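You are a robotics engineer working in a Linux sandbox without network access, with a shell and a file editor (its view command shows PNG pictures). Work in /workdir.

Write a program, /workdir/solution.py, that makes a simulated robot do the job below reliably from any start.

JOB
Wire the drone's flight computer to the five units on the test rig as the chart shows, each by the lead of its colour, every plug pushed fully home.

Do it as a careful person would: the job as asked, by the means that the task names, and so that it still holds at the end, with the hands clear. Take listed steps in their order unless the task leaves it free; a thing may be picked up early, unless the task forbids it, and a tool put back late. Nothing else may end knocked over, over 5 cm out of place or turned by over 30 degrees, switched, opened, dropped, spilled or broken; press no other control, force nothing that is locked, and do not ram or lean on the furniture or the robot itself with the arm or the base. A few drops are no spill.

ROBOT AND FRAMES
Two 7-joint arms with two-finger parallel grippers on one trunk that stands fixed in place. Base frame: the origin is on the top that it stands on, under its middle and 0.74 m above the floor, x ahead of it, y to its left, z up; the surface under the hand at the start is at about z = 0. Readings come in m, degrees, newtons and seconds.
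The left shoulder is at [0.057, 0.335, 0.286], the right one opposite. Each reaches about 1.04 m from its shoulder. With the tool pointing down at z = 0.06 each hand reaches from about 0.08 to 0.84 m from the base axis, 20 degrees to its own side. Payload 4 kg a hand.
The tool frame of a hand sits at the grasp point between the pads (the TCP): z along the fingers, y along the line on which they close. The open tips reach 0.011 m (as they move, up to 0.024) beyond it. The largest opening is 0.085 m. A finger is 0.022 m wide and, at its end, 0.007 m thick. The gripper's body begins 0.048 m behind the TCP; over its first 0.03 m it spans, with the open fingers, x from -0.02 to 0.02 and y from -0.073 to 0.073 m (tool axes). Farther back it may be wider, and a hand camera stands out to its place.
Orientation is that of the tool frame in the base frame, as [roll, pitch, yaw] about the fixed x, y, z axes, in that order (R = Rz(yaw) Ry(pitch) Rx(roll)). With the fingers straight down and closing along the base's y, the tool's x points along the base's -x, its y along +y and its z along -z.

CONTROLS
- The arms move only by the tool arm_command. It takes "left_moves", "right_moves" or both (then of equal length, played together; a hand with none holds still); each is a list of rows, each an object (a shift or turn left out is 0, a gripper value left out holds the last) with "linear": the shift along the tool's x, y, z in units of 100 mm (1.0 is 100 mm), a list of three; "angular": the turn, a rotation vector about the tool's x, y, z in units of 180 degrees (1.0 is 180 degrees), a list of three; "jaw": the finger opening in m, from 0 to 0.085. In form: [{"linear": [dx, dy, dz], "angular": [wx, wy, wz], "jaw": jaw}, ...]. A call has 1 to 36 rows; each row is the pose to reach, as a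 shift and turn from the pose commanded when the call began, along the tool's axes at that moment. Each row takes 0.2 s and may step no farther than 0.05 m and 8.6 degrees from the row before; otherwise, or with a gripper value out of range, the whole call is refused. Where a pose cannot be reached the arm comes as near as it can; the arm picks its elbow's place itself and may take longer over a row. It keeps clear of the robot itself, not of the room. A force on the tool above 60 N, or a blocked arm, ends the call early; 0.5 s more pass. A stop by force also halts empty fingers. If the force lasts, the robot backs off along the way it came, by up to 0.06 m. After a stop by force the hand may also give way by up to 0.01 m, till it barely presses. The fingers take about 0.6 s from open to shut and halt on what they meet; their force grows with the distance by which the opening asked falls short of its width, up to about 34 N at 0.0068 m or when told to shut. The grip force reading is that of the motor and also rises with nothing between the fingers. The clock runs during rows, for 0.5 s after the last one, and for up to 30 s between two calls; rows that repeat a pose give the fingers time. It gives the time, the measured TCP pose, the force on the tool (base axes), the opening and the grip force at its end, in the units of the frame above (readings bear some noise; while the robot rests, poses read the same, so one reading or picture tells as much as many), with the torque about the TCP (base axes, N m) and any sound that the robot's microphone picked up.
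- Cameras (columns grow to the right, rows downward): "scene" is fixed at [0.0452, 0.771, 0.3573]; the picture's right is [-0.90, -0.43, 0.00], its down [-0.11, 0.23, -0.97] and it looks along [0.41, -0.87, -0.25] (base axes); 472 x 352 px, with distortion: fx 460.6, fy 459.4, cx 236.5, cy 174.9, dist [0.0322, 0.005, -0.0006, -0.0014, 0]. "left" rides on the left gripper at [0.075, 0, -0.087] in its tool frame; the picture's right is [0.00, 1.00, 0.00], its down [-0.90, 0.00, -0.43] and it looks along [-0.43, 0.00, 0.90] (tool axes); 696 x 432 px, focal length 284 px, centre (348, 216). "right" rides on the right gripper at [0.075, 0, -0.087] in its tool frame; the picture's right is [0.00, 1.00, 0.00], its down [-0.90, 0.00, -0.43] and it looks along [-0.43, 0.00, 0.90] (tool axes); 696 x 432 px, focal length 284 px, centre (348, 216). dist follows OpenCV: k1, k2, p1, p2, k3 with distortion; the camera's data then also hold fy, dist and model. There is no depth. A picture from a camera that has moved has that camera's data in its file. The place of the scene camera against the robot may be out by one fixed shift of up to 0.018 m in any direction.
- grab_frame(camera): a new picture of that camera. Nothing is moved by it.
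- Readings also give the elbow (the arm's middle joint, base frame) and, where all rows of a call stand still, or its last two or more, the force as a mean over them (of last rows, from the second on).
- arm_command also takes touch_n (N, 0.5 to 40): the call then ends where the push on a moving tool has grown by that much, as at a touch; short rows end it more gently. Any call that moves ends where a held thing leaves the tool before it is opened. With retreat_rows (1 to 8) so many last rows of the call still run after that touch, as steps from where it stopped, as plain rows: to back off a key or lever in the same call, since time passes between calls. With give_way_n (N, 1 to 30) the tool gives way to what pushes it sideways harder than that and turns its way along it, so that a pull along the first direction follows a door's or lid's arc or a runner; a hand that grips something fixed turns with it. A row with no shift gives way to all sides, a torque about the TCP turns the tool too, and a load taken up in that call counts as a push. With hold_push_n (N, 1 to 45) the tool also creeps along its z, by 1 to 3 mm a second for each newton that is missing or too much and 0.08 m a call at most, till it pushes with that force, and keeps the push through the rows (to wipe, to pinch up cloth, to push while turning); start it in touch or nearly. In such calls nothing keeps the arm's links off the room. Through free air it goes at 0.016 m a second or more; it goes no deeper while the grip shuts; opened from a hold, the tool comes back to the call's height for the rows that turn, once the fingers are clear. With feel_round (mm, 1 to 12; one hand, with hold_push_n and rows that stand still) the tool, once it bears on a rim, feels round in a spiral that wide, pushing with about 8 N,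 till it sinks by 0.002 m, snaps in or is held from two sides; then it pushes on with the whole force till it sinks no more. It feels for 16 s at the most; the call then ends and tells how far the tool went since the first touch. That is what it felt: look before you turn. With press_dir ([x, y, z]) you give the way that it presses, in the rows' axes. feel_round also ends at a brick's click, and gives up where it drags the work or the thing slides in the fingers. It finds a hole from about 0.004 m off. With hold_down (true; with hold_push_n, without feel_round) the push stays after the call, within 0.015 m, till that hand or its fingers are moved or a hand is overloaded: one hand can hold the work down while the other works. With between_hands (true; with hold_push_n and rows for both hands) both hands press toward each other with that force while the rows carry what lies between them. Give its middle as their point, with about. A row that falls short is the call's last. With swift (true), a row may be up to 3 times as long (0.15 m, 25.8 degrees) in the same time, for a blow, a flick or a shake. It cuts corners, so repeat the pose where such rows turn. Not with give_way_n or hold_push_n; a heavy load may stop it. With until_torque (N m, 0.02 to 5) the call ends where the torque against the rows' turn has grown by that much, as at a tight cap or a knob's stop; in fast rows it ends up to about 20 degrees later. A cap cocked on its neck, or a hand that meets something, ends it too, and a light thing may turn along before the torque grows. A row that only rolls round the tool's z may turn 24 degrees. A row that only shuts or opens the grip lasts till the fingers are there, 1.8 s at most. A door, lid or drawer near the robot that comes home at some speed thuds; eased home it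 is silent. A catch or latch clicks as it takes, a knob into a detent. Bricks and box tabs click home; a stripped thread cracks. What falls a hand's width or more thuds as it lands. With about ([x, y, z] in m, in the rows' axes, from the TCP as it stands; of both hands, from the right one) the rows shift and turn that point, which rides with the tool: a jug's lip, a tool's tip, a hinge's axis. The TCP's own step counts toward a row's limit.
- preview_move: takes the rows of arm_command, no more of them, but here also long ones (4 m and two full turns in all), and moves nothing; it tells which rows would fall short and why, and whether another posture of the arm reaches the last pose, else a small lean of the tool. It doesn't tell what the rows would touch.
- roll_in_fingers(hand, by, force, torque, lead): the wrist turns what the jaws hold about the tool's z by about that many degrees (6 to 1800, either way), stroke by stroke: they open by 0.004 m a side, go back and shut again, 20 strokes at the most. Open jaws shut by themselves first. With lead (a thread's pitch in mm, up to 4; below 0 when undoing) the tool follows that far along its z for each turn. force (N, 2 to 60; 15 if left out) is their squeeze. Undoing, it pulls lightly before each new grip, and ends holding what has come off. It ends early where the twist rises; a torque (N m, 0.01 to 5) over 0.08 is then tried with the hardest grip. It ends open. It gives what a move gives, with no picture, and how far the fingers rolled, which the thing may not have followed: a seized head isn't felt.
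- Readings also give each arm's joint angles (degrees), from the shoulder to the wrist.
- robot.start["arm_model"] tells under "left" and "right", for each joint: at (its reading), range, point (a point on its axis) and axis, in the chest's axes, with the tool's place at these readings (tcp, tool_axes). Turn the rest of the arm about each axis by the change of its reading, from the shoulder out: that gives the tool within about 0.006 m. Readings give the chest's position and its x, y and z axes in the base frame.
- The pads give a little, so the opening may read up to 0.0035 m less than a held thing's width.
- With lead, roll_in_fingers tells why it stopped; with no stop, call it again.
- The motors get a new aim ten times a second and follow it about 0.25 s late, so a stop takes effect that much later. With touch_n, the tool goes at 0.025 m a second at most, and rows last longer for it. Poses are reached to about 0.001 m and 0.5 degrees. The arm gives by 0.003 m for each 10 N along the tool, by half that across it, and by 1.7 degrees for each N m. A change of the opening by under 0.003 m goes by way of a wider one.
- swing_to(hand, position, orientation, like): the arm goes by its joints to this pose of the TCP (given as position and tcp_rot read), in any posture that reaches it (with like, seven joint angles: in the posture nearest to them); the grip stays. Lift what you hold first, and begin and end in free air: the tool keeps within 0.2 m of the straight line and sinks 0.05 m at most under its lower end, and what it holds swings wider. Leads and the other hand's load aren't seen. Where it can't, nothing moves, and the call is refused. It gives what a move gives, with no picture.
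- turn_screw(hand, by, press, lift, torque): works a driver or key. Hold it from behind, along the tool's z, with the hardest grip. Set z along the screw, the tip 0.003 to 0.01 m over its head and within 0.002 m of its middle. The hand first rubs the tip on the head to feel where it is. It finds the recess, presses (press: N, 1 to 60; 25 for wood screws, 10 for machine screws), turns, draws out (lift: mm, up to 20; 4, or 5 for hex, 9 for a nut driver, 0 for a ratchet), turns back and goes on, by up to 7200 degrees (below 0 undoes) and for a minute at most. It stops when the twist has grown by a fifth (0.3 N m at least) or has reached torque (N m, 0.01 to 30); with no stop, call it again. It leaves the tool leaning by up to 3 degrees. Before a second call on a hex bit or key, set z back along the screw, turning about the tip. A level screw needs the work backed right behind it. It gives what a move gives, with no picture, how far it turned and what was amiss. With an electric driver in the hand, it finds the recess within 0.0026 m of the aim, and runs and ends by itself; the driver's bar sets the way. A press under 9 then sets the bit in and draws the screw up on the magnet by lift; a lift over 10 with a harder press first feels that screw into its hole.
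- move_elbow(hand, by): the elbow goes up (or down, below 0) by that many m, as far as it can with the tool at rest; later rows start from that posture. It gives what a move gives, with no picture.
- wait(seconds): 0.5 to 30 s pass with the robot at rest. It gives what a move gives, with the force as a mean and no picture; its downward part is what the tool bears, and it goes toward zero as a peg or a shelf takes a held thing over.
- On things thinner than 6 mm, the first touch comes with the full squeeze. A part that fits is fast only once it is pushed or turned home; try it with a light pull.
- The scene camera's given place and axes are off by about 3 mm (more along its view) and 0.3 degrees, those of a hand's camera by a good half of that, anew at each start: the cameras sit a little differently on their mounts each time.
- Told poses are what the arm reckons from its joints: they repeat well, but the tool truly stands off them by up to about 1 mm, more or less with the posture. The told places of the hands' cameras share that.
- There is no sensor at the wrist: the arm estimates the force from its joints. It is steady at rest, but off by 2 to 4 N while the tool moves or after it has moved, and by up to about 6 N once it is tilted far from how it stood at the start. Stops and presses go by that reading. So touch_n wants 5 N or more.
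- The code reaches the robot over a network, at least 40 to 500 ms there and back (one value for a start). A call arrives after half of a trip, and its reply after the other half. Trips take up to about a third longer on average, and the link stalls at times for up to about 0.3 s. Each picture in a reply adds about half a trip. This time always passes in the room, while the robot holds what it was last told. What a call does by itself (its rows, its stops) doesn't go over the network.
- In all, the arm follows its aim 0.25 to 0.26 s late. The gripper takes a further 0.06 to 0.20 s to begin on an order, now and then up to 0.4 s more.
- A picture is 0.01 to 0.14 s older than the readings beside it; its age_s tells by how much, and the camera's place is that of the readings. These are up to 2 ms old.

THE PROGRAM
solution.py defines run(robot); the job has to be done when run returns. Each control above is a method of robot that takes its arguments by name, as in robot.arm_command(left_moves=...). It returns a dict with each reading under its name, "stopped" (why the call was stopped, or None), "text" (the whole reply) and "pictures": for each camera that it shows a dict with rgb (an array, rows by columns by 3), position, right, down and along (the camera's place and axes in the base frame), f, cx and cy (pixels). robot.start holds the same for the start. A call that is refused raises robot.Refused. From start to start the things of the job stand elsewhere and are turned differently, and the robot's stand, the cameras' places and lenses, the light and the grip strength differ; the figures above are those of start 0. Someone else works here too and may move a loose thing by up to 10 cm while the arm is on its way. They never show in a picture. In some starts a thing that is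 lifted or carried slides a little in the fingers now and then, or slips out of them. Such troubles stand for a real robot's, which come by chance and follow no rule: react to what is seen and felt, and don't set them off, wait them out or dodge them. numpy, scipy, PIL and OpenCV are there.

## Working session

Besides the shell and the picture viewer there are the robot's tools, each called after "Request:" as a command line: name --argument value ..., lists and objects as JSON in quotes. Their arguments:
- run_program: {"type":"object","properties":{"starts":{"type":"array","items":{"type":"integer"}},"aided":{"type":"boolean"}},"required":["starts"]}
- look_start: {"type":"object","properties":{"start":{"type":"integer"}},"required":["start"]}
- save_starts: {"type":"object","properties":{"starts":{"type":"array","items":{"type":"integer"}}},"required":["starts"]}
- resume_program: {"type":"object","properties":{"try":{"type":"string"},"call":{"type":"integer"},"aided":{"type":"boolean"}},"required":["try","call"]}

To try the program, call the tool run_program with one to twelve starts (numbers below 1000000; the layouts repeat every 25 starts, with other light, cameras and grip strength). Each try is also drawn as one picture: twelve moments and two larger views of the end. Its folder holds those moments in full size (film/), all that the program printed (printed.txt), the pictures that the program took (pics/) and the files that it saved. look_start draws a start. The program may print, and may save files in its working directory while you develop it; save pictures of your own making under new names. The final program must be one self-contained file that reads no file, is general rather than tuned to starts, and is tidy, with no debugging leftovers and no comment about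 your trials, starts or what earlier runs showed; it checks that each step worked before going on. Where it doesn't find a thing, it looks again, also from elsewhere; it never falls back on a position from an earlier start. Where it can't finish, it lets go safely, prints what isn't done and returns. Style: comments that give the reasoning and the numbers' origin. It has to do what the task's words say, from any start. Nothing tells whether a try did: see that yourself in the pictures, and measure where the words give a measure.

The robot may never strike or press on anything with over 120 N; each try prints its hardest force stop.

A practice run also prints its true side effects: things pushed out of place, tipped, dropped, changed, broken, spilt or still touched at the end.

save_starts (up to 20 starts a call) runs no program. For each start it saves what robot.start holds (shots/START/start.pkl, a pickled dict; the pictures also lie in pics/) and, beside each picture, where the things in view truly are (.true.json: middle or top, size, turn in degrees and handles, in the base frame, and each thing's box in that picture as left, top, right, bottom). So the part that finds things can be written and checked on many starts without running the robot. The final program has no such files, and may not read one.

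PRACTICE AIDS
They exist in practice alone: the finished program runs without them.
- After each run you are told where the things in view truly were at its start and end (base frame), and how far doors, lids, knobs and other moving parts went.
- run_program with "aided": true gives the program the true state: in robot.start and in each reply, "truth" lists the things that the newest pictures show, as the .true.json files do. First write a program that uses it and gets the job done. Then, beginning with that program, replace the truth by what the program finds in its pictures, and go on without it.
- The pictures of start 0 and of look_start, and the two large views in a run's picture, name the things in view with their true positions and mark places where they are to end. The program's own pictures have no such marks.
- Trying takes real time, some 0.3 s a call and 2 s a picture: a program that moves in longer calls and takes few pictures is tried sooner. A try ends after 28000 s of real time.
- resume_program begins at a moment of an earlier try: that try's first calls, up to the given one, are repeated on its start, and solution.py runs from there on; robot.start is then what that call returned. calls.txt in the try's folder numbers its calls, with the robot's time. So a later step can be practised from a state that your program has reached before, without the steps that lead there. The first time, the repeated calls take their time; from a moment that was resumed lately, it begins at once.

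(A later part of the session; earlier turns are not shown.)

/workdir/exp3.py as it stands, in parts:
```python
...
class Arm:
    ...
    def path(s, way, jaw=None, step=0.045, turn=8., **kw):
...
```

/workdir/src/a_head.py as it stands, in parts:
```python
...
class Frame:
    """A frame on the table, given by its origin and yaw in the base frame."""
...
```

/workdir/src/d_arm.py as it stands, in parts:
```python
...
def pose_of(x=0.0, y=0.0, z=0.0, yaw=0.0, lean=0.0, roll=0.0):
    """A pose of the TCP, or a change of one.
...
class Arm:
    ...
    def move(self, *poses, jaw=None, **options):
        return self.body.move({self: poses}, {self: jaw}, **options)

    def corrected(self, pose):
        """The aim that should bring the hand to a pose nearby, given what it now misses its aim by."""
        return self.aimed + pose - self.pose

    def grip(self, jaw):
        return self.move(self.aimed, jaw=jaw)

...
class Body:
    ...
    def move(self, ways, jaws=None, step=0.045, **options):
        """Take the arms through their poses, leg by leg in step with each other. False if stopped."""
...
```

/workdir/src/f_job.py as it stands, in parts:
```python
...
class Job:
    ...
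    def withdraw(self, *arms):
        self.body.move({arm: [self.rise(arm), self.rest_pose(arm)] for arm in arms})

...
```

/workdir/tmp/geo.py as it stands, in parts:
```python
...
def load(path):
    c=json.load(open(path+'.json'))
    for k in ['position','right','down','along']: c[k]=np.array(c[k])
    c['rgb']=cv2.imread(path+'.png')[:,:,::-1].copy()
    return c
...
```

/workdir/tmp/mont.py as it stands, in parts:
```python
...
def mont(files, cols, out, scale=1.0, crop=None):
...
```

```bash
cd /workdir; cat src/f_job.py; cat src/z_dev.py
```

```text
# ---------------------------------------------------------------------------------- the job

LOOKOUT = {'left': pose_of(-0.01, 0.17, 0.26, 0, -20),      # at this lean the camera looks almost straight down
           'right': pose_of(-0.01, -0.23, 0.26, 0, -20)}

# Where to try the nose, as (left, up, lean), until it snaps home. A socket takes a plug from 0.0013 off
# and 7 degrees askew. One that was picked with its tail propped up points down and sits 0.0025 low.
TRIES = ((0, 0, 0), (0, 0.002, 0), (0, 0.0025, 12), (0, -0.002, 0), (0, -0.003, -9), (0.0015, 0.001, 0),
         (-0.0015, 0.001, 0), (0, 0.003, 22), (0, 0.0045, 6))

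# A plug in a hand: its nose's tip lies ahead of the TCP and below it.
Held = namedtuple('Held', 'plug grasp width ahead below')


class Job:
    def __init__(self, robot):
        self.body = Body(robot)
        self.seated = set()
        self.planner, self.one_handed, self.stuck = None, set(), None

    def rest_pose(self, arm):
        """Up and out to the arm's own side, where it leaves the whole rig to the other arm."""
        return pose_of(*self.body.frame.from_base([0.33, 0.53 * arm.sign, 0.33]), 25 * arm.sign)

    def rise(self, arm):
        """A pose straight above the hand, clear of the rig (0.135 high)."""
        pose = arm.aimed
        pose[2] = max(pose[2], 0.17)
        return pose

    def withdraw(self, *arms):
        self.body.move({arm: [self.rise(arm), self.rest_pose(arm)] for arm in arms})

    def find_rig(self):
        body, arm = self.body, self.body.right
        for hand in body.arms:
            body.straighten(hand, self.rest_pose(hand))
        rough = spot_rig(body.robot.start['pictures']['right']) or spot_rig(body.robot.start['pictures']['left'])
        for x, y in ((0.35, -0.2), (0.35, -0.4), (0.35, 0.0), (0.5, -0.2)):
            if rough is None:
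                body.move({arm: [pose_of(x, y, 0.38)], body.left: [self.rest_pose(body.left)]}, {arm: 0.085})
                rough = spot_rig(arm.snapshot())
        for _ in range(3):
            if rough is None:
                return False
            # From straight above, between the open fingers, the orange unit shows its top alone.
            body.frame = rough
            body.move({arm: [pose_of(-0.04, SOCKET_Y['PILOT'], 0.26, 0, -20)], body.left: [self.rest_pose(body.left)]},
                      {arm: 0.085})
            data = arm.snapshot()
            closer = spot_rig(data)
            if closer is not None and np.linalg.norm(closer.origin - rough.origin) < 0.02:
                body.frame = square_up(closer, data)
                return True
            rough = closer
        return False

    def survey(self):
        """Look over the table with both hands; returns the maps and the loose plugs."""
        body = self.body
        body.move({arm: [self.rise(arm), LOOKOUT[arm.side]] for arm in body.arms})
        maps = []
        for arm, (low, high) in ((body.left, (-0.09, 0.56)), (body.right, (-0.6, 0.03))):
            maps.append(TableMap(arm.picture(), (-0.3, low), (0.03, high), self.seated))
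        for colour, sockets in CHART.items():
            for socket in self.seated & set(sockets):
                if not maps[SOCKET_Y[socket] < -0.03].holds(socket, colour):
                    note('not seen in', socket)
                    self.seated.remove(socket)
        plugs = []
        for colour, sockets in CHART.items():
            wanted = len(set(sockets) - self.seated)
            if wanted:
                plugs += distinct([plug for table in maps for plug in table.plugs(colour)])[:wanted]
        return maps, plugs

    def look_closely(self, plug, grasp, others=None):
        """Hover over a grasp and map the table about it; meanwhile the other arm may go its way."""
        arm, hover = grasp.arm, hover_pose(grasp_pose(plug, grasp))
        way = [pose_of(*hover[:2], 0.17, *hover[3:]), hover] if arm.aimed[2] > 0.15 else [hover]
        self.body.move({arm: way, **(others or {})}, {arm: opening(plug, grasp)})
        return TableMap(arm.picture(), plug.xy - 0.11, plug.xy + 0.11, self.seated)

    def pick(self, move, second=False):
        """Find the plug again from close by, following it if it has shifted, and grip it. Returns a Held or None."""
        plug, grasp = move.plug, move.grasp
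        other = self.body.other(grasp.arm)
        for _ in range(3):
            table = self.look_closely(plug, grasp, None if second else {other: [self.rest_pose(other)]})
            # The first of two plugs, once moved, may have pulled the second along.
            close = [p for p in table.plugs(plug.colour) if np.linalg.norm(p.xy - plug.xy) < (0.08 if second else 0.025)]
            note('close', close)
            if not close or second and abs(close[0].xy[1] - other.pose[1]) < APART - 0.04:
                return None
            options = [g for g in self.planner.grasps(close[0], [grasp.arm])
                       if g.lean == grasp.lean and reverse(g) == reverse(grasp)]
            if not options:
                return None
            shift = grasp_pose(close[0], options[0]) - grasp_pose(plug, grasp)
            plug, grasp = close[0], options[0]
            if np.linalg.norm(shift[:2]) < 0.012 and abs(shift[3]) < 20:
                break
        else:
            return None
        # A cable lying across the plug would be caught between the pads and carried along.
        if table.covers(plug):
            note('covered', table.covers(plug))
        if table.covers(plug) > 20:
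            self.stuck = plug
            return None
        # The fingertips pass over a cable that lies close beside it.
        across = np.arange(SHAPE[plug.colour].width / 2 + 0.003, opening(plug, grasp) / 2 + 0.008, 0.001)
        fingers = footprint(plug.xy - grasp.back * heading(plug.yaw), plug.yaw + grasp.turn,
                            np.arange(-0.012, 0.0121, 0.001), np.r_[-across, across])
        crowded = (table.at(np.maximum(table.others(plug.colour), table.layers[plug.colour]), fingers) > 0.5).sum()
        if crowded > 15:
            note('crowded', crowded)
        held = self.take(plug, grasp, CABLE + 0.0005 if crowded > 15 else 0.0015)
        if held is None:
            self.stuck = plug
        return held

    def take(self, plug, grasp, gap):
        """Come down from the hover, to gap above the table, and grip. Returns a Held or None."""
        arm, shape = grasp.arm, SHAPE[plug.colour]
        pose = arm.corrected(grasp_pose(plug, grasp, gap))
        arm.move(pose + pose_of(z=0.02), jaw=opening(plug, grasp))
        if not arm.move(pose, step=0.005, touch_n=10) and arm.pose[2] > pose[2] + 0.002:
            note('landed on something', arm.pose - pose)
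            return None
        arm.grip(0.0)
        note('grip', arm.opening)
        mark('shut', arm)
        widths = [CABLE] if by_cable(grasp) else [shape.width, shape.height]
        width = min(widths, key=lambda width: abs(arm.opening - width))
        if abs(arm.opening - width) > (0.003 if by_cable(grasp) else 0.0015):
            arm.grip(opening(plug, grasp))
            return None
        return Held(plug._replace(on_edge=width != widths[0]), grasp, arm.opening, grasp.back + shape.tip,
                    arm.pose[2] - shape.height / 2)

    def free(self, colour, end):
        """Draw a plug that can't be gripped, or seen, into the open by its cable. end is about where it lies."""
        planner = self.planner
        stretches = np.vstack([table.stretches(colour) for table in planner.maps])
        for x, y, yaw in sorted(stretches, key=lambda s: np.linalg.norm(s[:2] - end)):
            back = np.linalg.norm(end - [x, y])
            if not BODY + 0.008 < back < 0.13:
                continue
            yaw = yaw if heading(yaw) @ (end - [x, y]) > 0 else wrap(yaw + 180)
            plug = Plug(colour, [x, y] + back * heading(yaw), yaw)
            planner.replace(end, plug)
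            moves = planner.to_spot(plug, planner.arms, grasps=planner.grasps(plug, planner.arms, backs=[back]))
            if moves:
                break
        else:
            return False
        _, grasp, _, spot, _ = moves[0]
        other = self.body.other(grasp.arm)
        stretches = self.look_closely(plug, grasp, {other: [self.rest_pose(other)]}).stretches(colour)
        stretches = stretches[np.linalg.norm(stretches[:, :2] - [x, y], axis=1) < 0.012]
        note('free', plug, back, spot, len(stretches))
        if len(stretches):
            yaw += np.mean(wrap(2 * (stretches[:, 2] - yaw)) / 2)
            plug = Plug(colour, stretches[:, :2].mean(0) + back * heading(yaw), yaw)
            held = self.take(plug, grasp, 0.0005)
            if held:
                grasp.arm.move(grasp.arm.aimed + pose_of(*-0.025 * heading(yaw), 0.003), step=0.01)
                self.lay_down(held, spot, 0.07)
        return True

    def carry(self, goals, height):
        """Lift, cross behind the seated plugs and come down to just above the goals."""
        ways = {}
        for arm, goal in goals.items():
            start = arm.aimed
            over = [start + share * (goal - start) for share in (0.15, 0.85)]
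            for pose in over:
                pose[0], pose[2] = min(pose[0], -0.07), height
            ways[arm] = [start + pose_of(z=0.03), *over, goal + pose_of(-0.005, 0, 0.03)]
        self.body.move(ways, step=0.03)

    def still_holds(self, held):
        return abs(held.grasp.arm.opening - held.width) < 0.002

    def lay_down(self, held, spot, height):
        grasp = held.grasp._replace(turn=reverse(held.grasp))
        arm = grasp.arm
        pose = grasp_pose(spot, grasp)
        pose[2] = max(pose[2], held.below + SHAPE[spot.colour].height / 2) + 0.0005
        self.carry({arm: pose}, height)
        if self.still_holds(held):
            arm.move(pose + pose_of(z=0.008), step=0.03)
            arm.move(pose, step=0.004, touch_n=10)
            mark('laid', arm)
        arm.grip(held.width + 0.008)

    def roll_over(self, held, side):
        """A plug that stood on edge is tipped well past its balance (30 degrees) and let go, to fall flat."""
        arm = held.grasp.arm
        pose = arm.aimed
        middle = pose[:3] + 0.017 * tool_axes(pose)[:, 2]
        middle[0], middle[2] = min(middle[0], -0.08), 0.019     # the lower finger then just clears the table
        for roll in (55 * side, -55 * side):
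            tipped = pose_of(*middle, *pose[3:5], roll)
            tipped[:3] -= 0.017 * tool_axes(tipped)[:, 2]
            if arm.reaches(tipped) and has_room(tipped, 0.025, self.seated):
                arm.move(pose + pose_of(z=0.04), tipped + pose_of(z=0.04), tipped + pose_of(z=0.008), step=0.02)
                arm.move(tipped, step=0.004, touch_n=10)
                arm.grip(held.width + 0.008)
                arm.move(hover_pose(tipped), hover_pose(pose), step=0.02)
                return
        self.put_back(held)

    def put_back(self, held):
        """Lay a plug on a clear spot near the hand."""
        arm = held.grasp.arm
        here = held.plug._replace(xy=arm.pose[:2], yaw=0)
        planner = self.planner
        planner.replace(held.plug.xy, here)
        moves = planner.to_spot(here, planner.arms, grasps=[held.grasp._replace(turn=0)])
        self.lay_down(held, moves[0].spot if moves else here._replace(xy=np.array([-0.08, here.xy[1]])), 0.095)

    def plug_in(self, held, socket):
        """From just above the socket's front: line up by eye and push until the plug snaps home."""
        arm, colour = held.grasp.arm, held.plug.colour
        shape = SHAPE[colour]
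        if not self.still_holds(held):
            note('lost')
            return False
        arm.move(socket_pose(socket, held.ahead, held.below), step=0.02)
        offset = socket_offset(arm.picture(), colour, arm.pose[:3] - [0, 0, held.below])
        shift = 0 if offset is None else arm.pose[1] + offset - SOCKET_Y[socket]
        for count, (left, up, lean) in enumerate(TRIES):
            target = socket_pose(socket, held.ahead, held.below, lean) + pose_of(0.003, shift + left, up)
            for _ in range(3):
                arm.move(arm.corrected(target), step=0.02)
                if np.abs(arm.pose - target)[1:3].max() < 0.0005:
                    break
            self.body.log = ''
            mark('push', arm)
            arm.move(arm.aimed + pose_of(STAND_OFF + shape.depth + 0.008), step=0.0015, touch_n=28 if count else 20)
            depth = arm.pose[0] - target[0] + 0.003 - STAND_OFF
            note('push', count, round(depth * 1000, 1), 'snap' in self.body.log, ((arm.pose - target)[1:3] * 1000).round(1), 'F', arm.force)
            if 'snap' in self.body.log:
                self.seated.add(socket)
                before = arm.pose
                arm.grip(shape.width + 0.005)
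                note('let go', ((arm.pose - before)[:3] * 1000).round(1), arm.force)
                arm.move(arm.aimed + pose_of(-0.004, 0, 0.04))
                return True
            arm.move(arm.aimed - pose_of(arm.pose[0] - target[0]), step=0.02)
            if not self.still_holds(held):
                return False
        self.put_back(held)
        return False

    def with_one_hand(self, move):
        held = self.pick(move)
        if held and held.plug.on_edge:
            self.roll_over(held, 1)
        elif held and move.socket:
            self.carry({held.grasp.arm: socket_pose(move.socket, held.ahead, held.below)}, move.height)
            self.plug_in(held, move.socket)
        elif held:
            self.lay_down(held, move.spot, move.height)

    def with_both_hands(self, first, second):
        arm, other = first.grasp.arm, second.grasp.arm
        held = {first.socket: self.pick(first)}
        if held[first.socket] is None:
            return
        # Make room for the second hand, low enough that the cable doesn't lift the other plug's tail.
        lifted = arm.aimed + pose_of(z=0.03)
        y = arm.sign * max(arm.sign * lifted[1], arm.sign * second.plug.xy[1] + APART)
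        arm.move(lifted, pose_of(-0.07, y, 0.065, 20 * arm.sign), step=0.025)
        held[second.socket] = self.pick(second, second=True)
        if held[second.socket] is None:
            self.one_handed.add(first.plug.colour)
            self.withdraw(other)
            self.lay_down(held[first.socket], first.plug, 0.065)
            return
        # The unit's plug goes in first; meanwhile the other hand waits on the computer's side.
        port, unit = CHART[first.plug.colour]
        leader, trailer = held[unit].grasp.arm, held[port].grasp.arm
        self.carry({leader: socket_pose(unit, held[unit].ahead, held[unit].below),
                    trailer: pose_of(-0.08, SOCKET_Y[unit] + trailer.sign * APART, 0.08)}, first.height)
        self.plug_in(held[unit], unit)
        self.withdraw(leader)
        self.carry({trailer: socket_pose(port, held[port].ahead, held[port].below)}, 0.11)
        self.plug_in(held[port], port)

    def work(self):
        if not self.find_rig():
            return
        note('rig', self.body.frame.origin, self.body.frame.axes[1, 0] * 57.3)
        for _ in range(24):
            maps, plugs = self.survey()
            for arm in self.body.arms:
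                self.body.straighten(arm, LOOKOUT[arm.side])
            self.planner = Planner(self.body.arms, maps, plugs, self.seated, self.one_handed)
            if self.stuck:
                stuck, self.stuck = self.stuck, None
                mark('plan', (plugs, None))
                if self.free(stuck.colour, stuck.xy):
                    continue
            moves = next(filter(None, map(self.planner.next_moves, CHART)), None)
            mark('plan', (plugs, moves))
            if moves is None:
                return
            if len(moves) == 1:
                self.with_one_hand(*moves)
            else:
                self.with_both_hands(*moves)


def run(robot):
    job = Job(robot)
    job.work()
    job.withdraw(*job.body.arms)
    for colour, sockets in CHART.items():
        for socket in sockets:
            if socket not in job.seated:
                print(f'Not done: the {colour} lead is not plugged into {socket}.')

import pickle, traceback, time
REC=[]; LINES=[]; STATE={}
def fmt(a):
    if isinstance(a,Plug): return f"{a.colour[0]}({a.xy[0]*1e3:.0f},{a.xy[1]*1e3:.0f},{a.yaw:.0f}{'E' if a.on_edge else ''}|{a.score*100:.0f})"
    if isinstance(a,np.ndarray): return np.array2string(a,precision=4,suppress_small=True)
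    if isinstance(a,(list,tuple)): return '['+' '.join(map(fmt,a))+']'
    if isinstance(a,(float,np.floating)): return f'{a:.4g}'
    return str(a)
def note(*a): LINES.append('    '+' '.join(map(fmt,a)))
def mark(tag,a):
    if tag=='plan':
        plugs,ms=a; m=ms and ms[0]; STATE['n']=STATE.get('n',-1)+1
        REC.append(dict(tag='plan',plugs=[tuple(p) for p in plugs],pics=STATE['pics'][-2:],frame=(STATE['job'].body.frame.origin,STATE['job'].body.frame.axes),seated=set(STATE['job'].seated),move=m and (tuple(m.plug),m.socket,m.spot and tuple(m.spot)),call=STATE['calls']))
        LINES.append(f"#{STATE['n']} t={STATE.get('clock',0):.0f} c{STATE['calls']} "+(' + '.join(f"{fmt(m.plug)} -> {m.socket or fmt(m.spot)} {m.grasp.arm.side[0]}{fmt(tuple(m.grasp[1:]))} h{m.height}" for m in ms) if m else 'none')+'   | '+' '.join(map(fmt,plugs)))
    if tag in('shut','push'): note('J',*np.round(a.joints).astype(int))
    if tag!='plan' and STATE.get('aided'):
        r=STATE['robot'].grab_frame(camera=a.side); F=a.body.frame; p=a.pose
        REC.append(dict(tag=tag,pic=r['pictures'][a.side],pose=p,truth=r['truth'],w=a.opening,frame=(F.origin,F.axes)))
        tip=p[:3]+0.02*tool_axes(p)[:,2]
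        for t in r['truth']:
            d=F.from_base(t['centre'])-tip
            if 'plug' in t['name'] and np.linalg.norm(d)<0.015: note(tag,'true',np.r_[d[:2]@heading(p[3]),d[:2]@heading(p[3]+90),d[2]]*1e3//0.1/10,'tilt',t['tilt'],'yaw',round(wrap(2*(t['yaw']+90-p[3]))/2))
class Spy:
    def __init__(s,r): s._r=r
    def __getattr__(s,n):
        f=getattr(s._r,n)
        if n in('start','Refused'): return f
        def g(**k):
            r=f(**k); STATE['calls']+=1
            if n=='grab_frame': STATE['pics'].append(r['pictures'][k['camera']])
            STATE['clock']=r.get('clock',STATE.get('clock',0))
            if n!='grab_frame':
                ex=[l[:260] for l in r['text'].split('\n') if l and not l.startswith(('left_','right_','chest','clock','left joints','right joints','stops so','heard: snap')) and 'changed by as much' not in l]
                if ex: note('!',f"c{STATE['calls']}",*ex)
            return r
        return g
def run_dev(robot):
    STATE.update(calls=0,pics=[],aided='truth' in robot.start); STATE['robot']=robot=Spy(robot)
    init=Job.__init__
    def spy_init(s,r): init(s,r); STATE['job']=s
    Job.__init__=spy_init
    try: run_real(robot)
    except Exception: LINES.append(traceback.format_exc()); print('CRASH')
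    if STATE['aided']:
        T={}
        for c in('left','right'):
            for t in robot.grab_frame(camera=c)['truth']:
                if 'plug' in t['name']: T[tuple(np.round(t['centre'],3))]=t
        LINES.append('END '+' '.join(f"{t['name'][0]}{t['centre'][0]:.4f}" for t in T.values()))
    open('log.txt','w').write('\n'.join(LINES)+'\n'); pickle.dump(REC,open('rec.pkl','wb'))
    print('cycles',STATE.get('n'),'t',STATE.get('clock'))
run_real=run; run=run_dev
```

```bash
cd /workdir; ls runs | tail -8; cat tmp/lg.sh; ls runs/012*/ | head -20; cat tmp/kin.py | head -40
```

```text
011_start6
011_start9
012_start0
012_start13
012_start16
012_start2
012_start20
012_start9
#!/bin/bash
# lg.sh run from to : compact log
python3 - "$@" <<'P'
import sys,re
L=open(f'/workdir/runs/{sys.argv[1]}/log.txt').read().split('\n')
a=int(sys.argv[2]) if len(sys.argv)>2 else -1; b=int(sys.argv[3]) if len(sys.argv)>3 else 99
n=-1; out=''
for l in L:
    if l.startswith('#'):
        n=int(l[1:].split()[0]); l=l.split('   |')[0] if '-a' not in sys.argv else l
        if a<=n<=b: out+='\n'+l
    elif a<=n<=b and l.strip() and 'changed by as much' not in l:
        l=l.strip().replace('the force on the tool passed its limit at 60 N','60N').replace('(the readings are from after the stop)','').replace('the commanded pose is now the mea','').replace('stopped in ','').replace(' true ','T').replace(' tilt ','t').replace(' yaw ','y')
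        out+=' ; '+re.sub(r'\s+',' ',l)[:130]
print(out)
P
runs/012_start0/:
calls.txt
film
film.png
log.txt
pics
printed.txt
rec.pkl
solution.py

runs/012_start13/:
calls.txt
film
film.png
log.txt
pics
printed.txt
rec.pkl
solution.py

import pickle,numpy as np
from scipy.spatial.transform import Rotation as Rot
def fk(M,q):
    R=np.eye(3); t=np.zeros(3); pts=[]
    for a,p,d in zip(M['axis'],M['point'],np.radians(np.array(q)-M['at'])):
        pts.append(R@p+t)
        a=np.array(a)/np.linalg.norm(a); Q=Rot.from_rotvec(a*d).as_matrix(); p=np.array(p)
        t=t+R@(p-Q@p); R=R@Q
    return R@M['tcp']+t+[0,0,0.286], R@np.array(M['tool_axes']).T, np.array(pts)+[0,0,0.286]
```

```bash
cd /workdir; for r in 012_start13 012_start16; do echo == $r; tmp/lg.sh $r | grep -o '^#[0-9]* [^;]*\| J [^;]*\|swung[^;]*\|! [^;]*' | cut -c1-150 | tr '\n' ' ' | sed 's/#/\n#/g'; echo; done; head -c 600 runs/012_start13/calls.txt
```

```text
== 012_start13
swung left [-98.2 32.1 -97.2 96.5 31.6 88.4 153.8]  
#0 t=11 c6 r(-111,-138,24|94) -> DC IN r[0 0 0.005] h0.095   J 21 35 -24 135 48 18 115   J 19 38 -29 115 32 35 110  
#1 t=39 c25 w(-180,-278,-14|80) -> w(-95,-463,-20|100) r[0 -24 0.005] h0.095   J -19 41 -28 136 18 30 141  
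#2 t=60 c39 w(-157,-225,49|81) -> w(-80,-400,0|100) r[0 -12 0.005] h0.095   J -2 43 -48 139 59 38 132  
#3 t=79 c53 r(-87,-189,-17|97) -> POWER r[0 0 0.005] h0.095   J 9 35 -26 136 53 18 81   J -39 36 -45 130 50 33 135  
#4 t=104 c70 y(-89,-5,-14|93) -> LIDAR r[0 0 0.005] h0.2 + y(-70,48,-17|97) -> LAN l[0 0 0.005] h0.2   J 29 44 -34 114 44 35 72   J 19 46 -41 115 50 39 85   J -20 35 -42 130 48 30 120   J 24 50 -45 98 44 51 92  
#5 t=160 c105 g(-193,257,-6|88) -> g(-80,398,20|100) l[0 -24 0.005] h0.095   J -15 49 -48 135 41 40 119  
#6 t=180 c119 g(-192,198,-56|92) -> g(-80,335,0|100) l[0 -12 0.005] h0.095   J 9 46 -53 139 60 41 122  
#7 t=200 c133 b(-134,-136,-22|99) -> USB 1 r[0 0 0.005] h0.2 + b(-152,-8,50|94) -> CAMERA l[0 0 0.005] h0.2   J 21 35 -28 138 58 19 53   J -97 -44 -145 113 -41 37 76  ! c152 left hand out of reach, approached as far as the arm can: row 1 (row 1: joint 3, 7 at its end (1 is at the shoulder) ! c154 left hand out of reach, approached as far as the arm can: row 1 (row 1: joint 3, 7 at its end (1 is at the shoulder)  J -170 -27 -175 132 -2 21 175  ! c159 left hand out of reach, approached as far as the arm can: row 4 (row 4: joint 1, 3, 7 at its end (1 is at the shoulder)  J 24 53 -48 94 46 55 91   J 24 52 -47 95 46 54 91   J 34 47 -38 103 57 47 74   J 24 52 -47 95 45 53 92   J 21 57 -51 87 39 61 101   J 25 52 -46 94 45 54 92   J 25 52 -46 95 45 53 92   J 45 45 -30 109 69 44 56   J 30 48 -42 99 50 49 84  swung left [-18.7 47.4 -78.9 85.8 29.1 94.5 119.1] 
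#8 t=332 c218 b(-55,83,-35|98) -> USB 1 l[0 0 0.005] h0.095   J 1 59 -65 118 70 56 106   J 4 53 -62 111 59 55 85  
#9 t=357 c237 w(-78,-397,-4E|75) -> w(-155,-309,20|100) r[0 -24 0.005] h0.095   J -48 58 -56 115 48 66 139  
#10 t=376 c251 w(-95,-460,-11|71) -> USB 2 r[0 0 0.005] h0.2 + w(-153,-307,26|85) -> RADIO l[0 0 0.005] h0.2   J -67 45 -52 137 74 36 119   J 63 71 -35 45 35 72 40   J -3 41 -48 122 50 39 100   J 21 50 -47 100 46 51 91  
#11 t=435 c288 g(-80,332,3|94) -> g(-125,321,0|100) l[0 -12 0.005] h0.095   J -36 49 -53 128 53 46 123  
#12 t=454 c302 g(-90,390,4|91) -> g(-80,384,0|100) l[0 -12 0.005] h0.095   J -47 49 -54 129 56 48 130  
#13 t=473 c316 g(-82,380,-3|93) -> USB-C l[0 0 0.005] h0.2 + g(-119,314,-15|91) -> PILOT r[0 0 0.005] h0.2   J -44 42 -47 140 75 30 118   J -98 -71 -138 44 -41 75 88   J -145 -31 -163 125 -19 27 176  ! c342 right hand out of reach, approached as far as the arm can: row 7 (row 7: joint 1, 7 at its end (1 is at the shoulder)  J 19 49 -46 102 45 50 94  swung right [-26 35.8 -62.9 90 19.5 89.9 140.3] 
#14 t=538 c355 none  
== 012_start16
swung left [-98.9 31.9 -97.6 96.9 31.7 87.8 153.5]  swung right [-98.2 32.8 -98.1 96.6 32.2 88.7 153]  
#0 t=29 c7 y(-91,-34,9|91) -> y(-80,34,0|100) r[0 0 0.005] h0.2   J 5 43 -46 131 64 33 84  
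#1 t=51 c21 y(-80,-85,-18|94) -> y(-80,-22,0|100) r[0 0 0.005] h0.2   J 1 39 -37 135 60 25 71  
#2 t=73 c35 r(-161,-49,1|90) -> DC IN l[0 0 0.005] h0.2   J 45 57 -46 90 48 54 78   J 38 61 -46 71 44 66 93  
#3 t=100 c52 w(-65,-231,-20|86) -> w(-80,-463,-40|100) r[0 0 0.005] h0.095   J -32 39 -40 138 68 26 92  
#4 t=123 c66 w(-39,-185,37|94) -> w(-80,-400,-40|100) r[-10 0 0.005] h0.095   J -32 48 -55 133 72 40 130  
#5 t=145 c80 r(-153,8,23|92) -> POWER r[0 0 0.005] h0.2   J 20 40 -42 134 63 29 92   J -67 50 -66 126 64 52 140  
#6 t=176 c99 y(-64,-38,68|98) -> LIDAR r[-10 0 0.005] h0.2 + y(-111,-10,70|99) -> LAN l[0 0 0.005] h0.2   J -9 56 -64 127 73 51 134  
#7 t=211 c117 y(-127,-53,61|98) -> LIDAR r[0 0 0.005] h0.095   J -2 48 -58 138 77 41 125   J -46 41 -54 130 58 39 128  
#8 t=240 c135 y(-89,-95,67|96) -> LAN l[0 0 0.005] h0.095   J 52 59 -29 71 29 57 29   J 35 58 -45 79 43 62 93  
#9 t=267 c153 b(-152,82,-35|96) -> USB 1 r[0 0 0.005] h0.095   J 34 41 -34 122 46 30 42   J 12 47 -49 110 49 46 92  
#10 t=294 c170 g(-112,354,14|92) -> g(-80,398,0|100) r[0 0 0.005] h0.095   J 49 66 -45 65 46 66 96  
#11 t=317 c184 g(-99,300,-6|94) -> g(-80,335,0|100) l[0 0 0.005] h0.095   J 1 40 -41 137 67 27 88  
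#12 t=335 c198 b(-91,146,27|100) -> CAMERA l[0 0 0.005] h0.095   J 27 43 -33 117 43 33 64   J -6 39 -45 124 48 36 106  
#13 t=359 c215 w(-81,-400,-40E|87) -> w(-185,-218,20|100) r[0 -24 0.005] h0.095   J -69 58 -52 106 40 65 136  
#14 t=381 c229 w(-101,-444,-27E|75) -> USB 2 r[0 0 0.005] h0.2 + w(-185,-215,46|79) -> RADIO l[0 0 0.005] h0.2   J -82 50 -56 128 69 43 129   J -94 -70 -145 44 -34 73 55   J -124 -37 -157 111 -22 37 162  ! c253 left hand out of reach, approached as far as the arm can: row 11 (row 11: joint 1, 7 at its end (1 is at the shoulder)  J 8 45 -48 114 50 44 94  swung left [-2.5 52.2 -77.8 75.6 31.6 96.6 110.4] 
#15 t=448 c265 g(-84,397,5|89) -> USB-C l[0 0 0.005] h0.2 + g(-80,333,3|94) -> PILOT r[0 0 0.005] h0.2   J -33 53 -64 140 79 47 84   J 48 64 -38 65 39 63 63   J -25 38 -49 129 53 36 116   J 28 59 -53 85 50 62 89  
#16 t=503 c300 none  
1 5.2 s swing_to
2 6.7 s arm_command
3 6.9 s grab_frame
4 11.1 s arm_command
5 11.3 s grab_frame
6 11.7 s grab_frame
7 16.6 s arm_command
8 16.9 s grab_frame
9 18.3 s arm_command
10 20.0 s arm_command
11 21.3 s arm_command
12 21.5 s grab_frame
13 23.7 s arm_command
14 24.8 s arm_command
15 25.0 s grab_frame
16 26.0 s arm_command
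17 26.9 s arm_command
18 27.8 s arm_command
19 28.1 s grab_frame
20 32.5 s arm_command
21 34.0 s arm_command
22 35.0 s arm_command
23 38.7 s arm_command
24 38.9 s grab_frame
25 39.4 s grab_frame
26 44.6 s arm_command
27 45.0 s grab_frame
28 46.3 s arm_command
29 48.0 s
```

```bash
cd /workdir; tail -3 runs/012_start16/calls.txt; grep -n 'rig\|END' runs/012_start16/log.txt | head; tmp/lg.sh 012_start16 2 2 | cut -c1-900;  tmp/lg.sh 012_start16 5 5 | cut -c1-900; grep END runs/012_start*/log.txt
```

```text
301 508.0 s arm_command
302 508.2 s grab_frame
303 508.5 s grab_frame
2:    swung right [-98.2 32.8 -98.1 96.6 32.2 88.7 153]
3:    rig [ 0.4005 -0.1109  0.    ] -0.1
158:END b0.3840 b0.3840 w0.3840 w0.3840 g0.3840 g0.3840 y0.3870 y0.3870 r0.3840 r0.3820

#2 t=73 c35 r(-161,-49,1|90) -> DC IN l[0 0 0.005] h0.2 ; close [r(-163,-49,-5|98)] ; crowded 110 ; grip 0.0119 ; J 45 57 -46 90 48 54 78 ; shutT[ 4.9 0. -2.5]t91y0 ; socket 2 -2.2 -1.9 1.02 ; J 38 61 -46 71 44 66 93 ; pushT[ 5.1 -0.6 -2.8]t90y0 ; push 0 8.9 True [-0.3 0.2] F [-16.5 1.8 2.5] ; let go [0.1 0. 0.2] [-0.8 -2.2 -1.4]

#5 t=145 c80 r(-153,8,23|92) -> POWER r[0 0 0.005] h0.2 ; close [r(-150,11,26|89)] ; crowded 111 ; grip 0.0119 ; J 20 40 -42 134 63 29 92 ; shutT[ 5.3 0.3 -2.4]t90y0 ; socket 1.4 -0.6 0.3 1.01 ; J -67 50 -66 126 64 52 140 ; pushT[ 5.8 0.5 -1.8]t91y0 ; push 0 9.3 True [ 0.4 -0.2] F [-1.7 -0.7 -0.4] ; let go [ 0. -0.1 0. ] [ 0.9 -1.2 1. ]
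runs/012_start0/log.txt:END b0.4340 b0.4340 w0.4340 w0.4340 g0.4340 g0.4340 y0.4370 y0.4370 r0.4340 r0.4340
runs/012_start13/log.txt:END b0.3840 b0.3840 w0.3840 w0.3840 g0.3840 g0.3840 y0.3870 y0.3870 r0.3840 r0.3840
runs/012_start16/log.txt:END b0.3840 b0.3840 w0.3840 w0.3840 g0.3840 g0.3840 y0.3870 y0.3870 r0.3840 r0.3820
runs/012_start2/log.txt:END b0.4340 b0.4340 w0.4340 w0.4340 g0.4340 g0.4340 y0.4370 y0.4370 r0.4340 r0.4330
runs/012_start20/log.txt:END b0.3840 b0.3840 w0.3840 w0.3840 g0.3840 g0.3840 y0.3870 y0.3870 r0.3840 r0.3840
runs/012_start9/log.txt:END b0.3840 b0.3840 w0.3840 w0.3840 g0.3840 g0.3840 y0.3870 y0.3870 r0.3840 r0.3840
```

View /workdir/runs/012_start16/film.png

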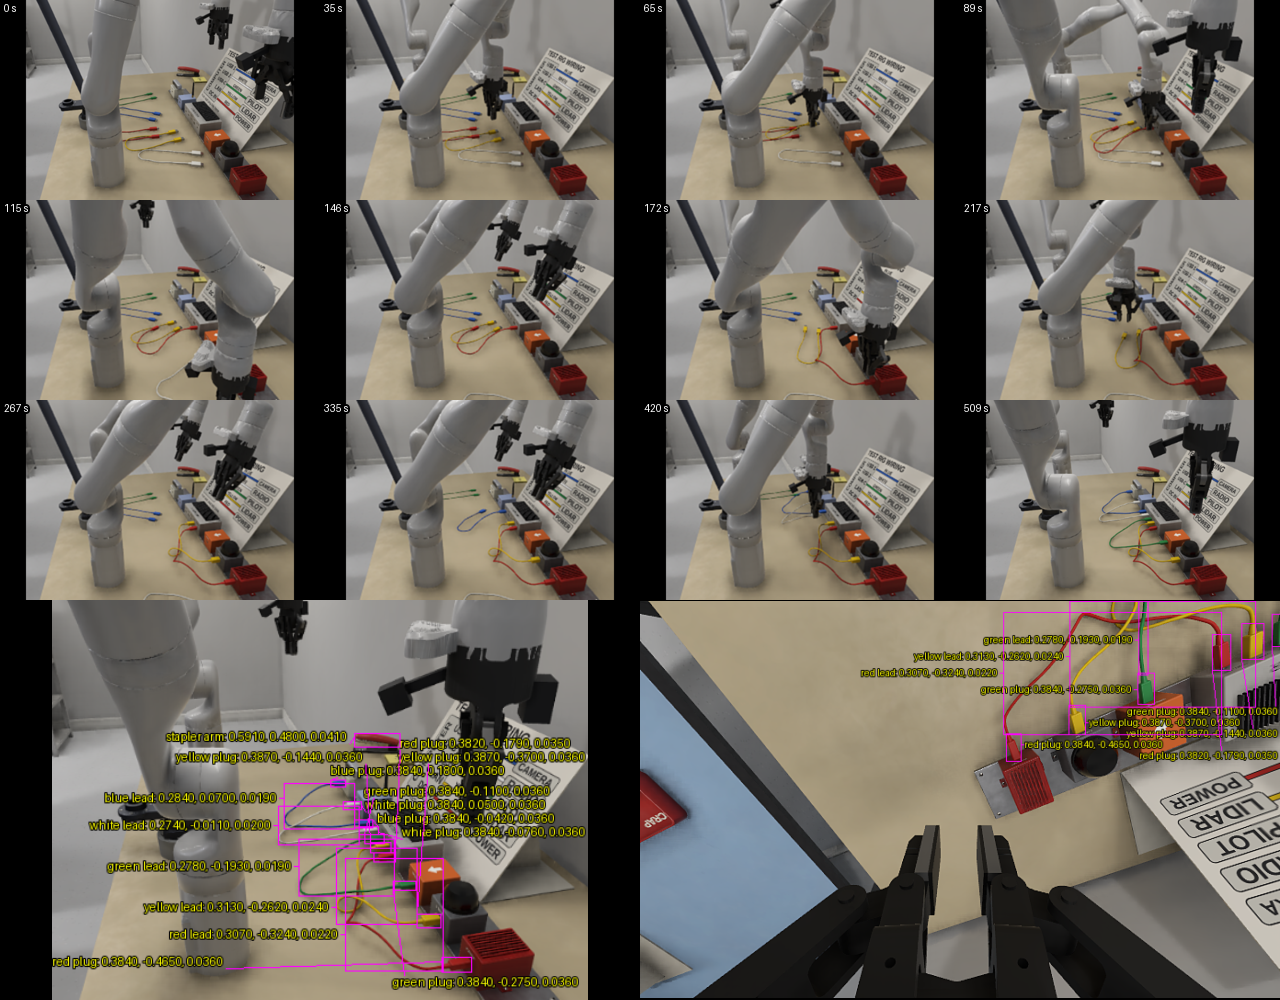

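```bash
cd /workdir; cat src/a_head.py src/b_see.py src/c_rig.py src/d_arm.py src/e_plan.py src/f_job.py > solution.py; cat >> solution.py <<'E'

def note(*a): pass
def mark(*a): pass
def run(robot):
    job=Job(robot); body=job.body; body.frame=Frame(0.4005,-0.1109,-0.1); arm=body.right
    def show(tag):
        r=robot.grab_frame(camera='right')
        import PIL.Image; PIL.Image.fromarray(r['pictures']['right']['rgb']).save(tag+'.png')
        print(tag,[(np.round(t['centre'],4).tolist(),t['tilt'],t['yaw']) for t in r['truth'] if 'red plug' in t['name'] and t['centre'][1]>-0.3], np.round(arm.pose,4), arm.force, 'snap' in body.log, 'pop' in body.log)
        body.log=''
    p=pose_of(-0.016-0.005,-0.068+0.0005,0.036+0.0195)
    arm.move(p+pose_of(z=0.14),p+pose_of(-0.004,0,0.04),jaw=0.022); show('a')
    arm.move(arm.corrected(p+pose_of(-0.002)),step=0.005,touch_n=10); show('b')
    arm.grip(0.0); show('c')
    arm.move(arm.aimed+pose_of(0.012),step=0.0015,touch_n=20); show('d')
    arm.grip(0.017); show('e')
    arm.move(arm.aimed+pose_of(-0.004,0,0.04)); robot.wait(seconds=10); show('f')
    job.withdraw(arm)
E
```

```text
(no output)
```

Request:
resume_program --try "012_start16" --call 301 --aided true

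```text
start 16: the program ran to its end; ended at 538 s after 14 calls; force stops 0; side effects: none; picture: runs/013_start16/film.png
truly, at the start (base frame, m): blue lead middle [0.173, 0.062, 0.003]; blue plug middle [0.283, 0.02, 0.005], turned -125.0 degrees; blue plug middle [0.251, -0.026, 0.005], turned -125.0 degrees; white lead middle [0.237, -0.274, 0.003]; white plug middle [0.354, -0.289, 0.005], turned -111.0 degrees; white plug middle [0.334, -0.341, 0.005], turned -111.0 degrees; green lead middle [0.184, 0.194, 0.002]; green plug middle [0.289, 0.244, 0.005], turned -79.0 degrees; green plug middle [0.3, 0.189, 0.005], turned -79.0 degrees; yellow lead middle [0.198, -0.181, 0.004]; yellow plug middle [0.309, -0.144, 0.007], turned -84.0 degrees; yellow plug middle [0.316, -0.2, 0.007], turned -84.0 degrees; red lead middle [0.125, -0.124, 0.003]; red plug middle [0.24, -0.103, 0.006], turned -93.0 degrees; red plug middle [0.237, -0.159, 0.006], turned -93.0 degrees; wiring chart middle [0.602, -0.101, 0.133], turned -89.0 degrees
truly, at the end (base frame, m): blue lead middle [0.284, 0.07, 0.019]; blue plug middle [0.384, 0.18, 0.036], turned -89.0 degrees; blue plug middle [0.384, -0.042, 0.036], turned -91.0 degrees; white lead middle [0.274, -0.011, 0.02]; white plug middle [0.384, 0.05, 0.036], turned -90.0 degrees; white plug middle [0.384, -0.076, 0.036], turned -90.0 degrees; green lead middle [0.278, -0.193, 0.019]; green plug middle [0.384, -0.11, 0.036], turned -90.0 degrees; green plug middle [0.384, -0.275, 0.036], turned -90.0 degrees; yellow lead middle [0.314, -0.262, 0.024]; yellow plug middle [0.387, -0.37, 0.036], turned -90.0 degrees; yellow plug middle [0.387, -0.144, 0.036], turned -90.0 degrees; red lead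 middle [0.309, -0.323, 0.023]; red plug middle [0.384, -0.465, 0.036], turned -90.0 degrees; red plug middle [0.384, -0.178, 0.035], turned -90.0 degrees; stapler arm middle [0.591, 0.48, 0.041], turned to -0.0 degrees (shut 0.0, open 9.0)
truly, parts that move: stapler arm turns from 0 (shut) to 9 (open) degrees: -0 at the start, -0 to -0 on the way, -0 at the end
a [([0.382, -0.179, 0.035], 93, -88.0)] [-0.0244 -0.0683  0.0953 -0.2003 -0.2     0.1   ] [ 0.3  1.9 -0.6] False False
b [([0.382, -0.179, 0.035], 93, -88.0)] [-0.0233 -0.068   0.0555 -0.2     0.2     0.    ] [ 1.1 -0.5  1.2] False False
c [([0.382, -0.178, 0.035], 93, -90.0)] [-0.0232 -0.0677  0.0559  0.4003  0.2     0.1   ] [ 0.8  0.3 -0.8] False False
d [([0.384, -0.178, 0.035], 92, -90.0)] [-0.0202 -0.0675  0.0561  0.3037 -0.7    -0.3   ] [-17.5  -0.9   8.5] False False
e [([0.384, -0.178, 0.035], 92, -90.0)] [-0.0202 -0.0675  0.0561  0.3042 -0.8    -0.3   ] [-0.1 -0.8  1.3] False False
f [([0.384, -0.178, 0.035], 92, -90.0)] [-0.0156 -0.0679  0.0954  0.3     0.2     0.    ] [-0.4 -1.6  0.4] False False
```

```bash
cd /workdir; ls shots | head -40 | tr '\n' ' '; ls shots/0 shots/0/pics 2>/dev/null; cat tmp/mont.py | head -20
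```

```text
0 1 10 11 12 13 14 15 16 17 18 19 2 20 21 22 23 24 3 4 5 6 7 8 9 shots/0:
pics
start.pkl

shots/0/pics:
000_left.json
000_left.png
000_left.true.json
000_right.json
000_right.png
000_right.true.json
000_scene.json
000_scene.png
000_scene.true.json
import sys, cv2, numpy as np
def mont(files, cols, out, scale=1.0, crop=None):
    ims=[]
    for f in files:
        im=cv2.imread(f) if isinstance(f,str) else f
        if crop: im=im[crop[1]:crop[3],crop[0]:crop[2]]
        im=cv2.resize(im,None,fx=scale,fy=scale,interpolation=cv2.INTER_CUBIC if scale>1 else cv2.INTER_AREA)
        ims.append(im)
    h=max(i.shape[0] for i in ims); w=max(i.shape[1] for i in ims)
    rows=(len(ims)+cols-1)//cols
    M=np.zeros((rows*h,cols*w,3),np.uint8)
    for k,i in enumerate(ims):
        r,c=divmod(k,cols); M[r*h:r*h+i.shape[0],c*w:c*w+i.shape[1]]=i
    cv2.imwrite(out,M)
```

```bash
cd /workdir; python3 - <<'E'
import sys,json,cv2,numpy as np,pickle
sys.path.insert(0,'tmp')
from mont import mont
ims=[]
for s in range(25):
    st=pickle.load(open(f'shots/{s}/start.pkl','rb'))
    T=json.load(open(f'shots/{s}/pics/000_scene.true.json'))
    T=T if isinstance(T,list) else T.get('things',T)
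    c=[t for t in T if 'chart' in t['name']][0]
    b=[int(v) for v in c['box']]
    im=cv2.imread(f'shots/{s}/pics/000_scene.png')[max(b[1],0):b[3],max(b[0],0):b[2]]
    ims.append(cv2.resize(im,(250,200),interpolation=cv2.INTER_CUBIC))
    if s<25: print(s,np.round(c['centre'],2).tolist(),end='; ')
mont(ims,5,'tmp/m1.png')
E
```

```text
0 [0.66, -0.02, 0.13]; 1 [0.66, -0.09, 0.13]; 2 [0.66, 0.04, 0.13]; 3 [0.65, -0.02, 0.13]; 4 [0.66, -0.08, 0.13]; 5 [0.66, 0.03, 0.13]; 6 [0.66, 0.04, 0.13]; 7 [0.66, -0.06, 0.13]; 8 [0.66, 0.04, 0.13]; 9 [0.61, -0.02, 0.13]; 10 [0.66, -0.04, 0.13]; 11 [0.65, 0.04, 0.13]; 12 [0.61, -0.06, 0.13]; 13 [0.61, -0.02, 0.13]; 14 [0.66, -0.02, 0.13]; 15 [0.61, -0.03, 0.13]; 16 [0.6, -0.1, 0.13]; 17 [0.6, -0.09, 0.13]; 18 [0.67, -0.05, 0.13]; 19 [0.65, -0.09, 0.13]; 20 [0.61, -0.1, 0.13]; 21 [0.65, 0.01, 0.13]; 22 [0.66, 0.03, 0.13]; 23 [0.65, -0.0, 0.13]; 24 [0.65, -0.12, 0.13]; 
```

View /workdir/tmp/m1.png

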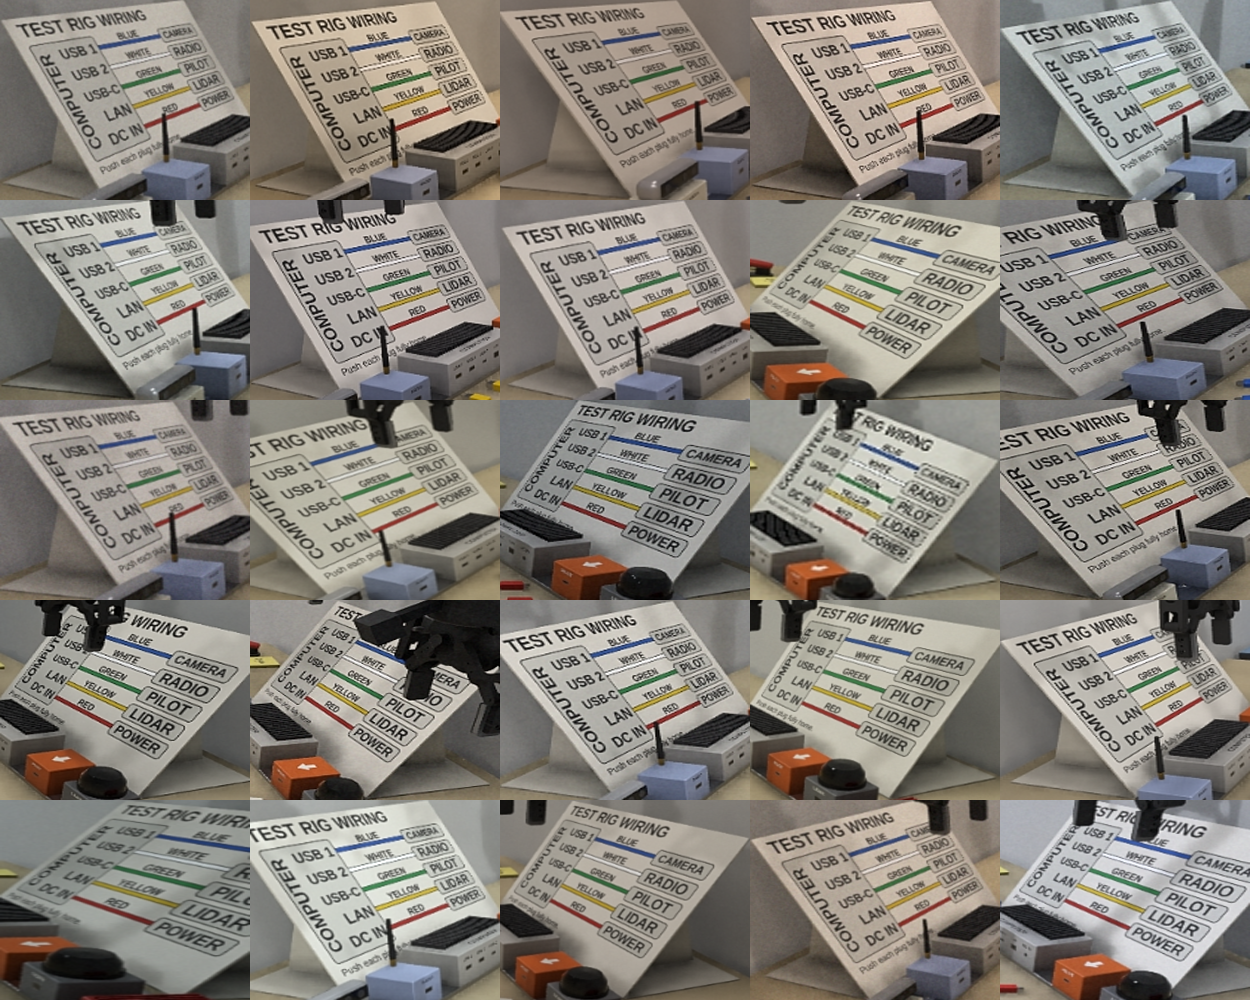

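```bash
cd /workdir; tmp/lg.sh 012_start13 7 7 | tr ';' '\n' | grep -v ' J \|!' | cut -c1-110 | tr '\n' ';'; echo; grep -h 'push [0-9]' runs/01[12]_*/log.txt | awk '{print $2,$3,$4}' | sort | awk '{k=$1" "$3; n[k]++; d[k]=d[k]" "$2} END{for(k in n) print k,n[k],substr(d[k],1,400)}' | sort
```

```text
;#7 t=200 c133 b(-134,-136,-22|99) -> USB 1 r[0 0 0.005] h0.2 + b(-152,-8,50|94) -> CAMERA l[0 0 0.005] h0.2 ; close [b(-131,-138,-26|96)] ; covered 1 ; grip 0.0179 ; shutT[ 3.9 -0.5 3.5]t90y0 ; close [b(-148,-18,84|99)] ; close [b(-148,-18,83|100)] ; grip 0.0168 ; shutT[ 1.3 -0.1 0.3]t90y0 ; socket 0.2 -3.4 -1.1 1.3 ; short ; short ; pushT[ 2.2 -0.2 0.3]t90y1 ; push 0 12.5 True [-0.6 0.4] F [-10. 2.1 0.6] ; let go [ 0.1 -0. 0. ] [ 0. -0.1 -0.7] ; sh ; socket -1.6 -2.2 0.7 1.1 ; pushT[3.8 0.6 3.9]t89y0 ; push 0 1.7 False [ 0.9 -0.7] F [-1.5 0. 0.5] ; pushT[2.9 0.5 3.7]t91y0 ; push 1 3.4 False [ 0.7 -1.9] F [-24.3 -2.3 2.2] ; pushT[1.8 0. 4.4]t105y0 ; push 2 6.5 False [ 0.8 -4. ] F [-20.6 -1.9 -0.7] ; pushT[1.2 0.1 5.4]t100y0 ; push 3 6 False [ 1.1 -2.5] F [-22.5 -2.7 1.1] ; pushT[1.3 0.5 6. ]t95y0 ; push 4 4.7 False [ 0.9 -1.2] F [-21.2 -0.9 2.3] ; pushT[0. 0. 6.6]t106y0 ; push 5 8 False [ 0.9 -2.6] F [-19. -4.1 -0.4] ; pushT[-1.2 0.2 7.4]t111y0 ; push 6 9.1 False [ 0.3 -2. ] F [-15.8 -2.9 0. ] ; pushT[-4.5 0.4 7. ]t137y0 ; push 7 15.9 False [ 0.7 -1.3] F [-8. -2. 0.7] ; pushT[-3.5 -0.1 7.4]t123y0 ; push 8 12.7 False [ 0.4 -1.9] F [-11.1 -0.9 1.7] ; laidT[-3.2 -0.1 8. ]t119y0 ; swung left [-18.7 47.4 -78.9 85.8 29.1 94.5 119.1];
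0 False 1  1.7
0 True 76  10 10.3 10.3 10.4 10.4 10.5 10.6 10.7 10.8 10.8 10.8 10.9 11 11.2 11.2 11.3 11.3 11.3 11.3 11.4 11.5 11.5 11.5 11.6 11.7 11.7 11.7 11.7 12 12.1 12.1 12.1 12.1 12.2 12.4 12.5 12.6 12.6 12.8 13 13 13.1 13.1 13.2 13.3 13.4 13.7 13.8 14.1 14.2 15.1 15.8 16.2 6 6.1 6.6 6.6 6.7 6.8 7.5 7.7 7.8 8.2 8.5 8.5 8.5 8.8 8.8 8.9 9 9.3 9.3 9.5 9.5 9.6 9.8
1 False 1  3.4
2 False 1  6.5
3 False 1  6
4 False 1  4.7
5 False 1  8
6 False 1  9.1
7 False 1  15.9
8 False 1  12.7
```

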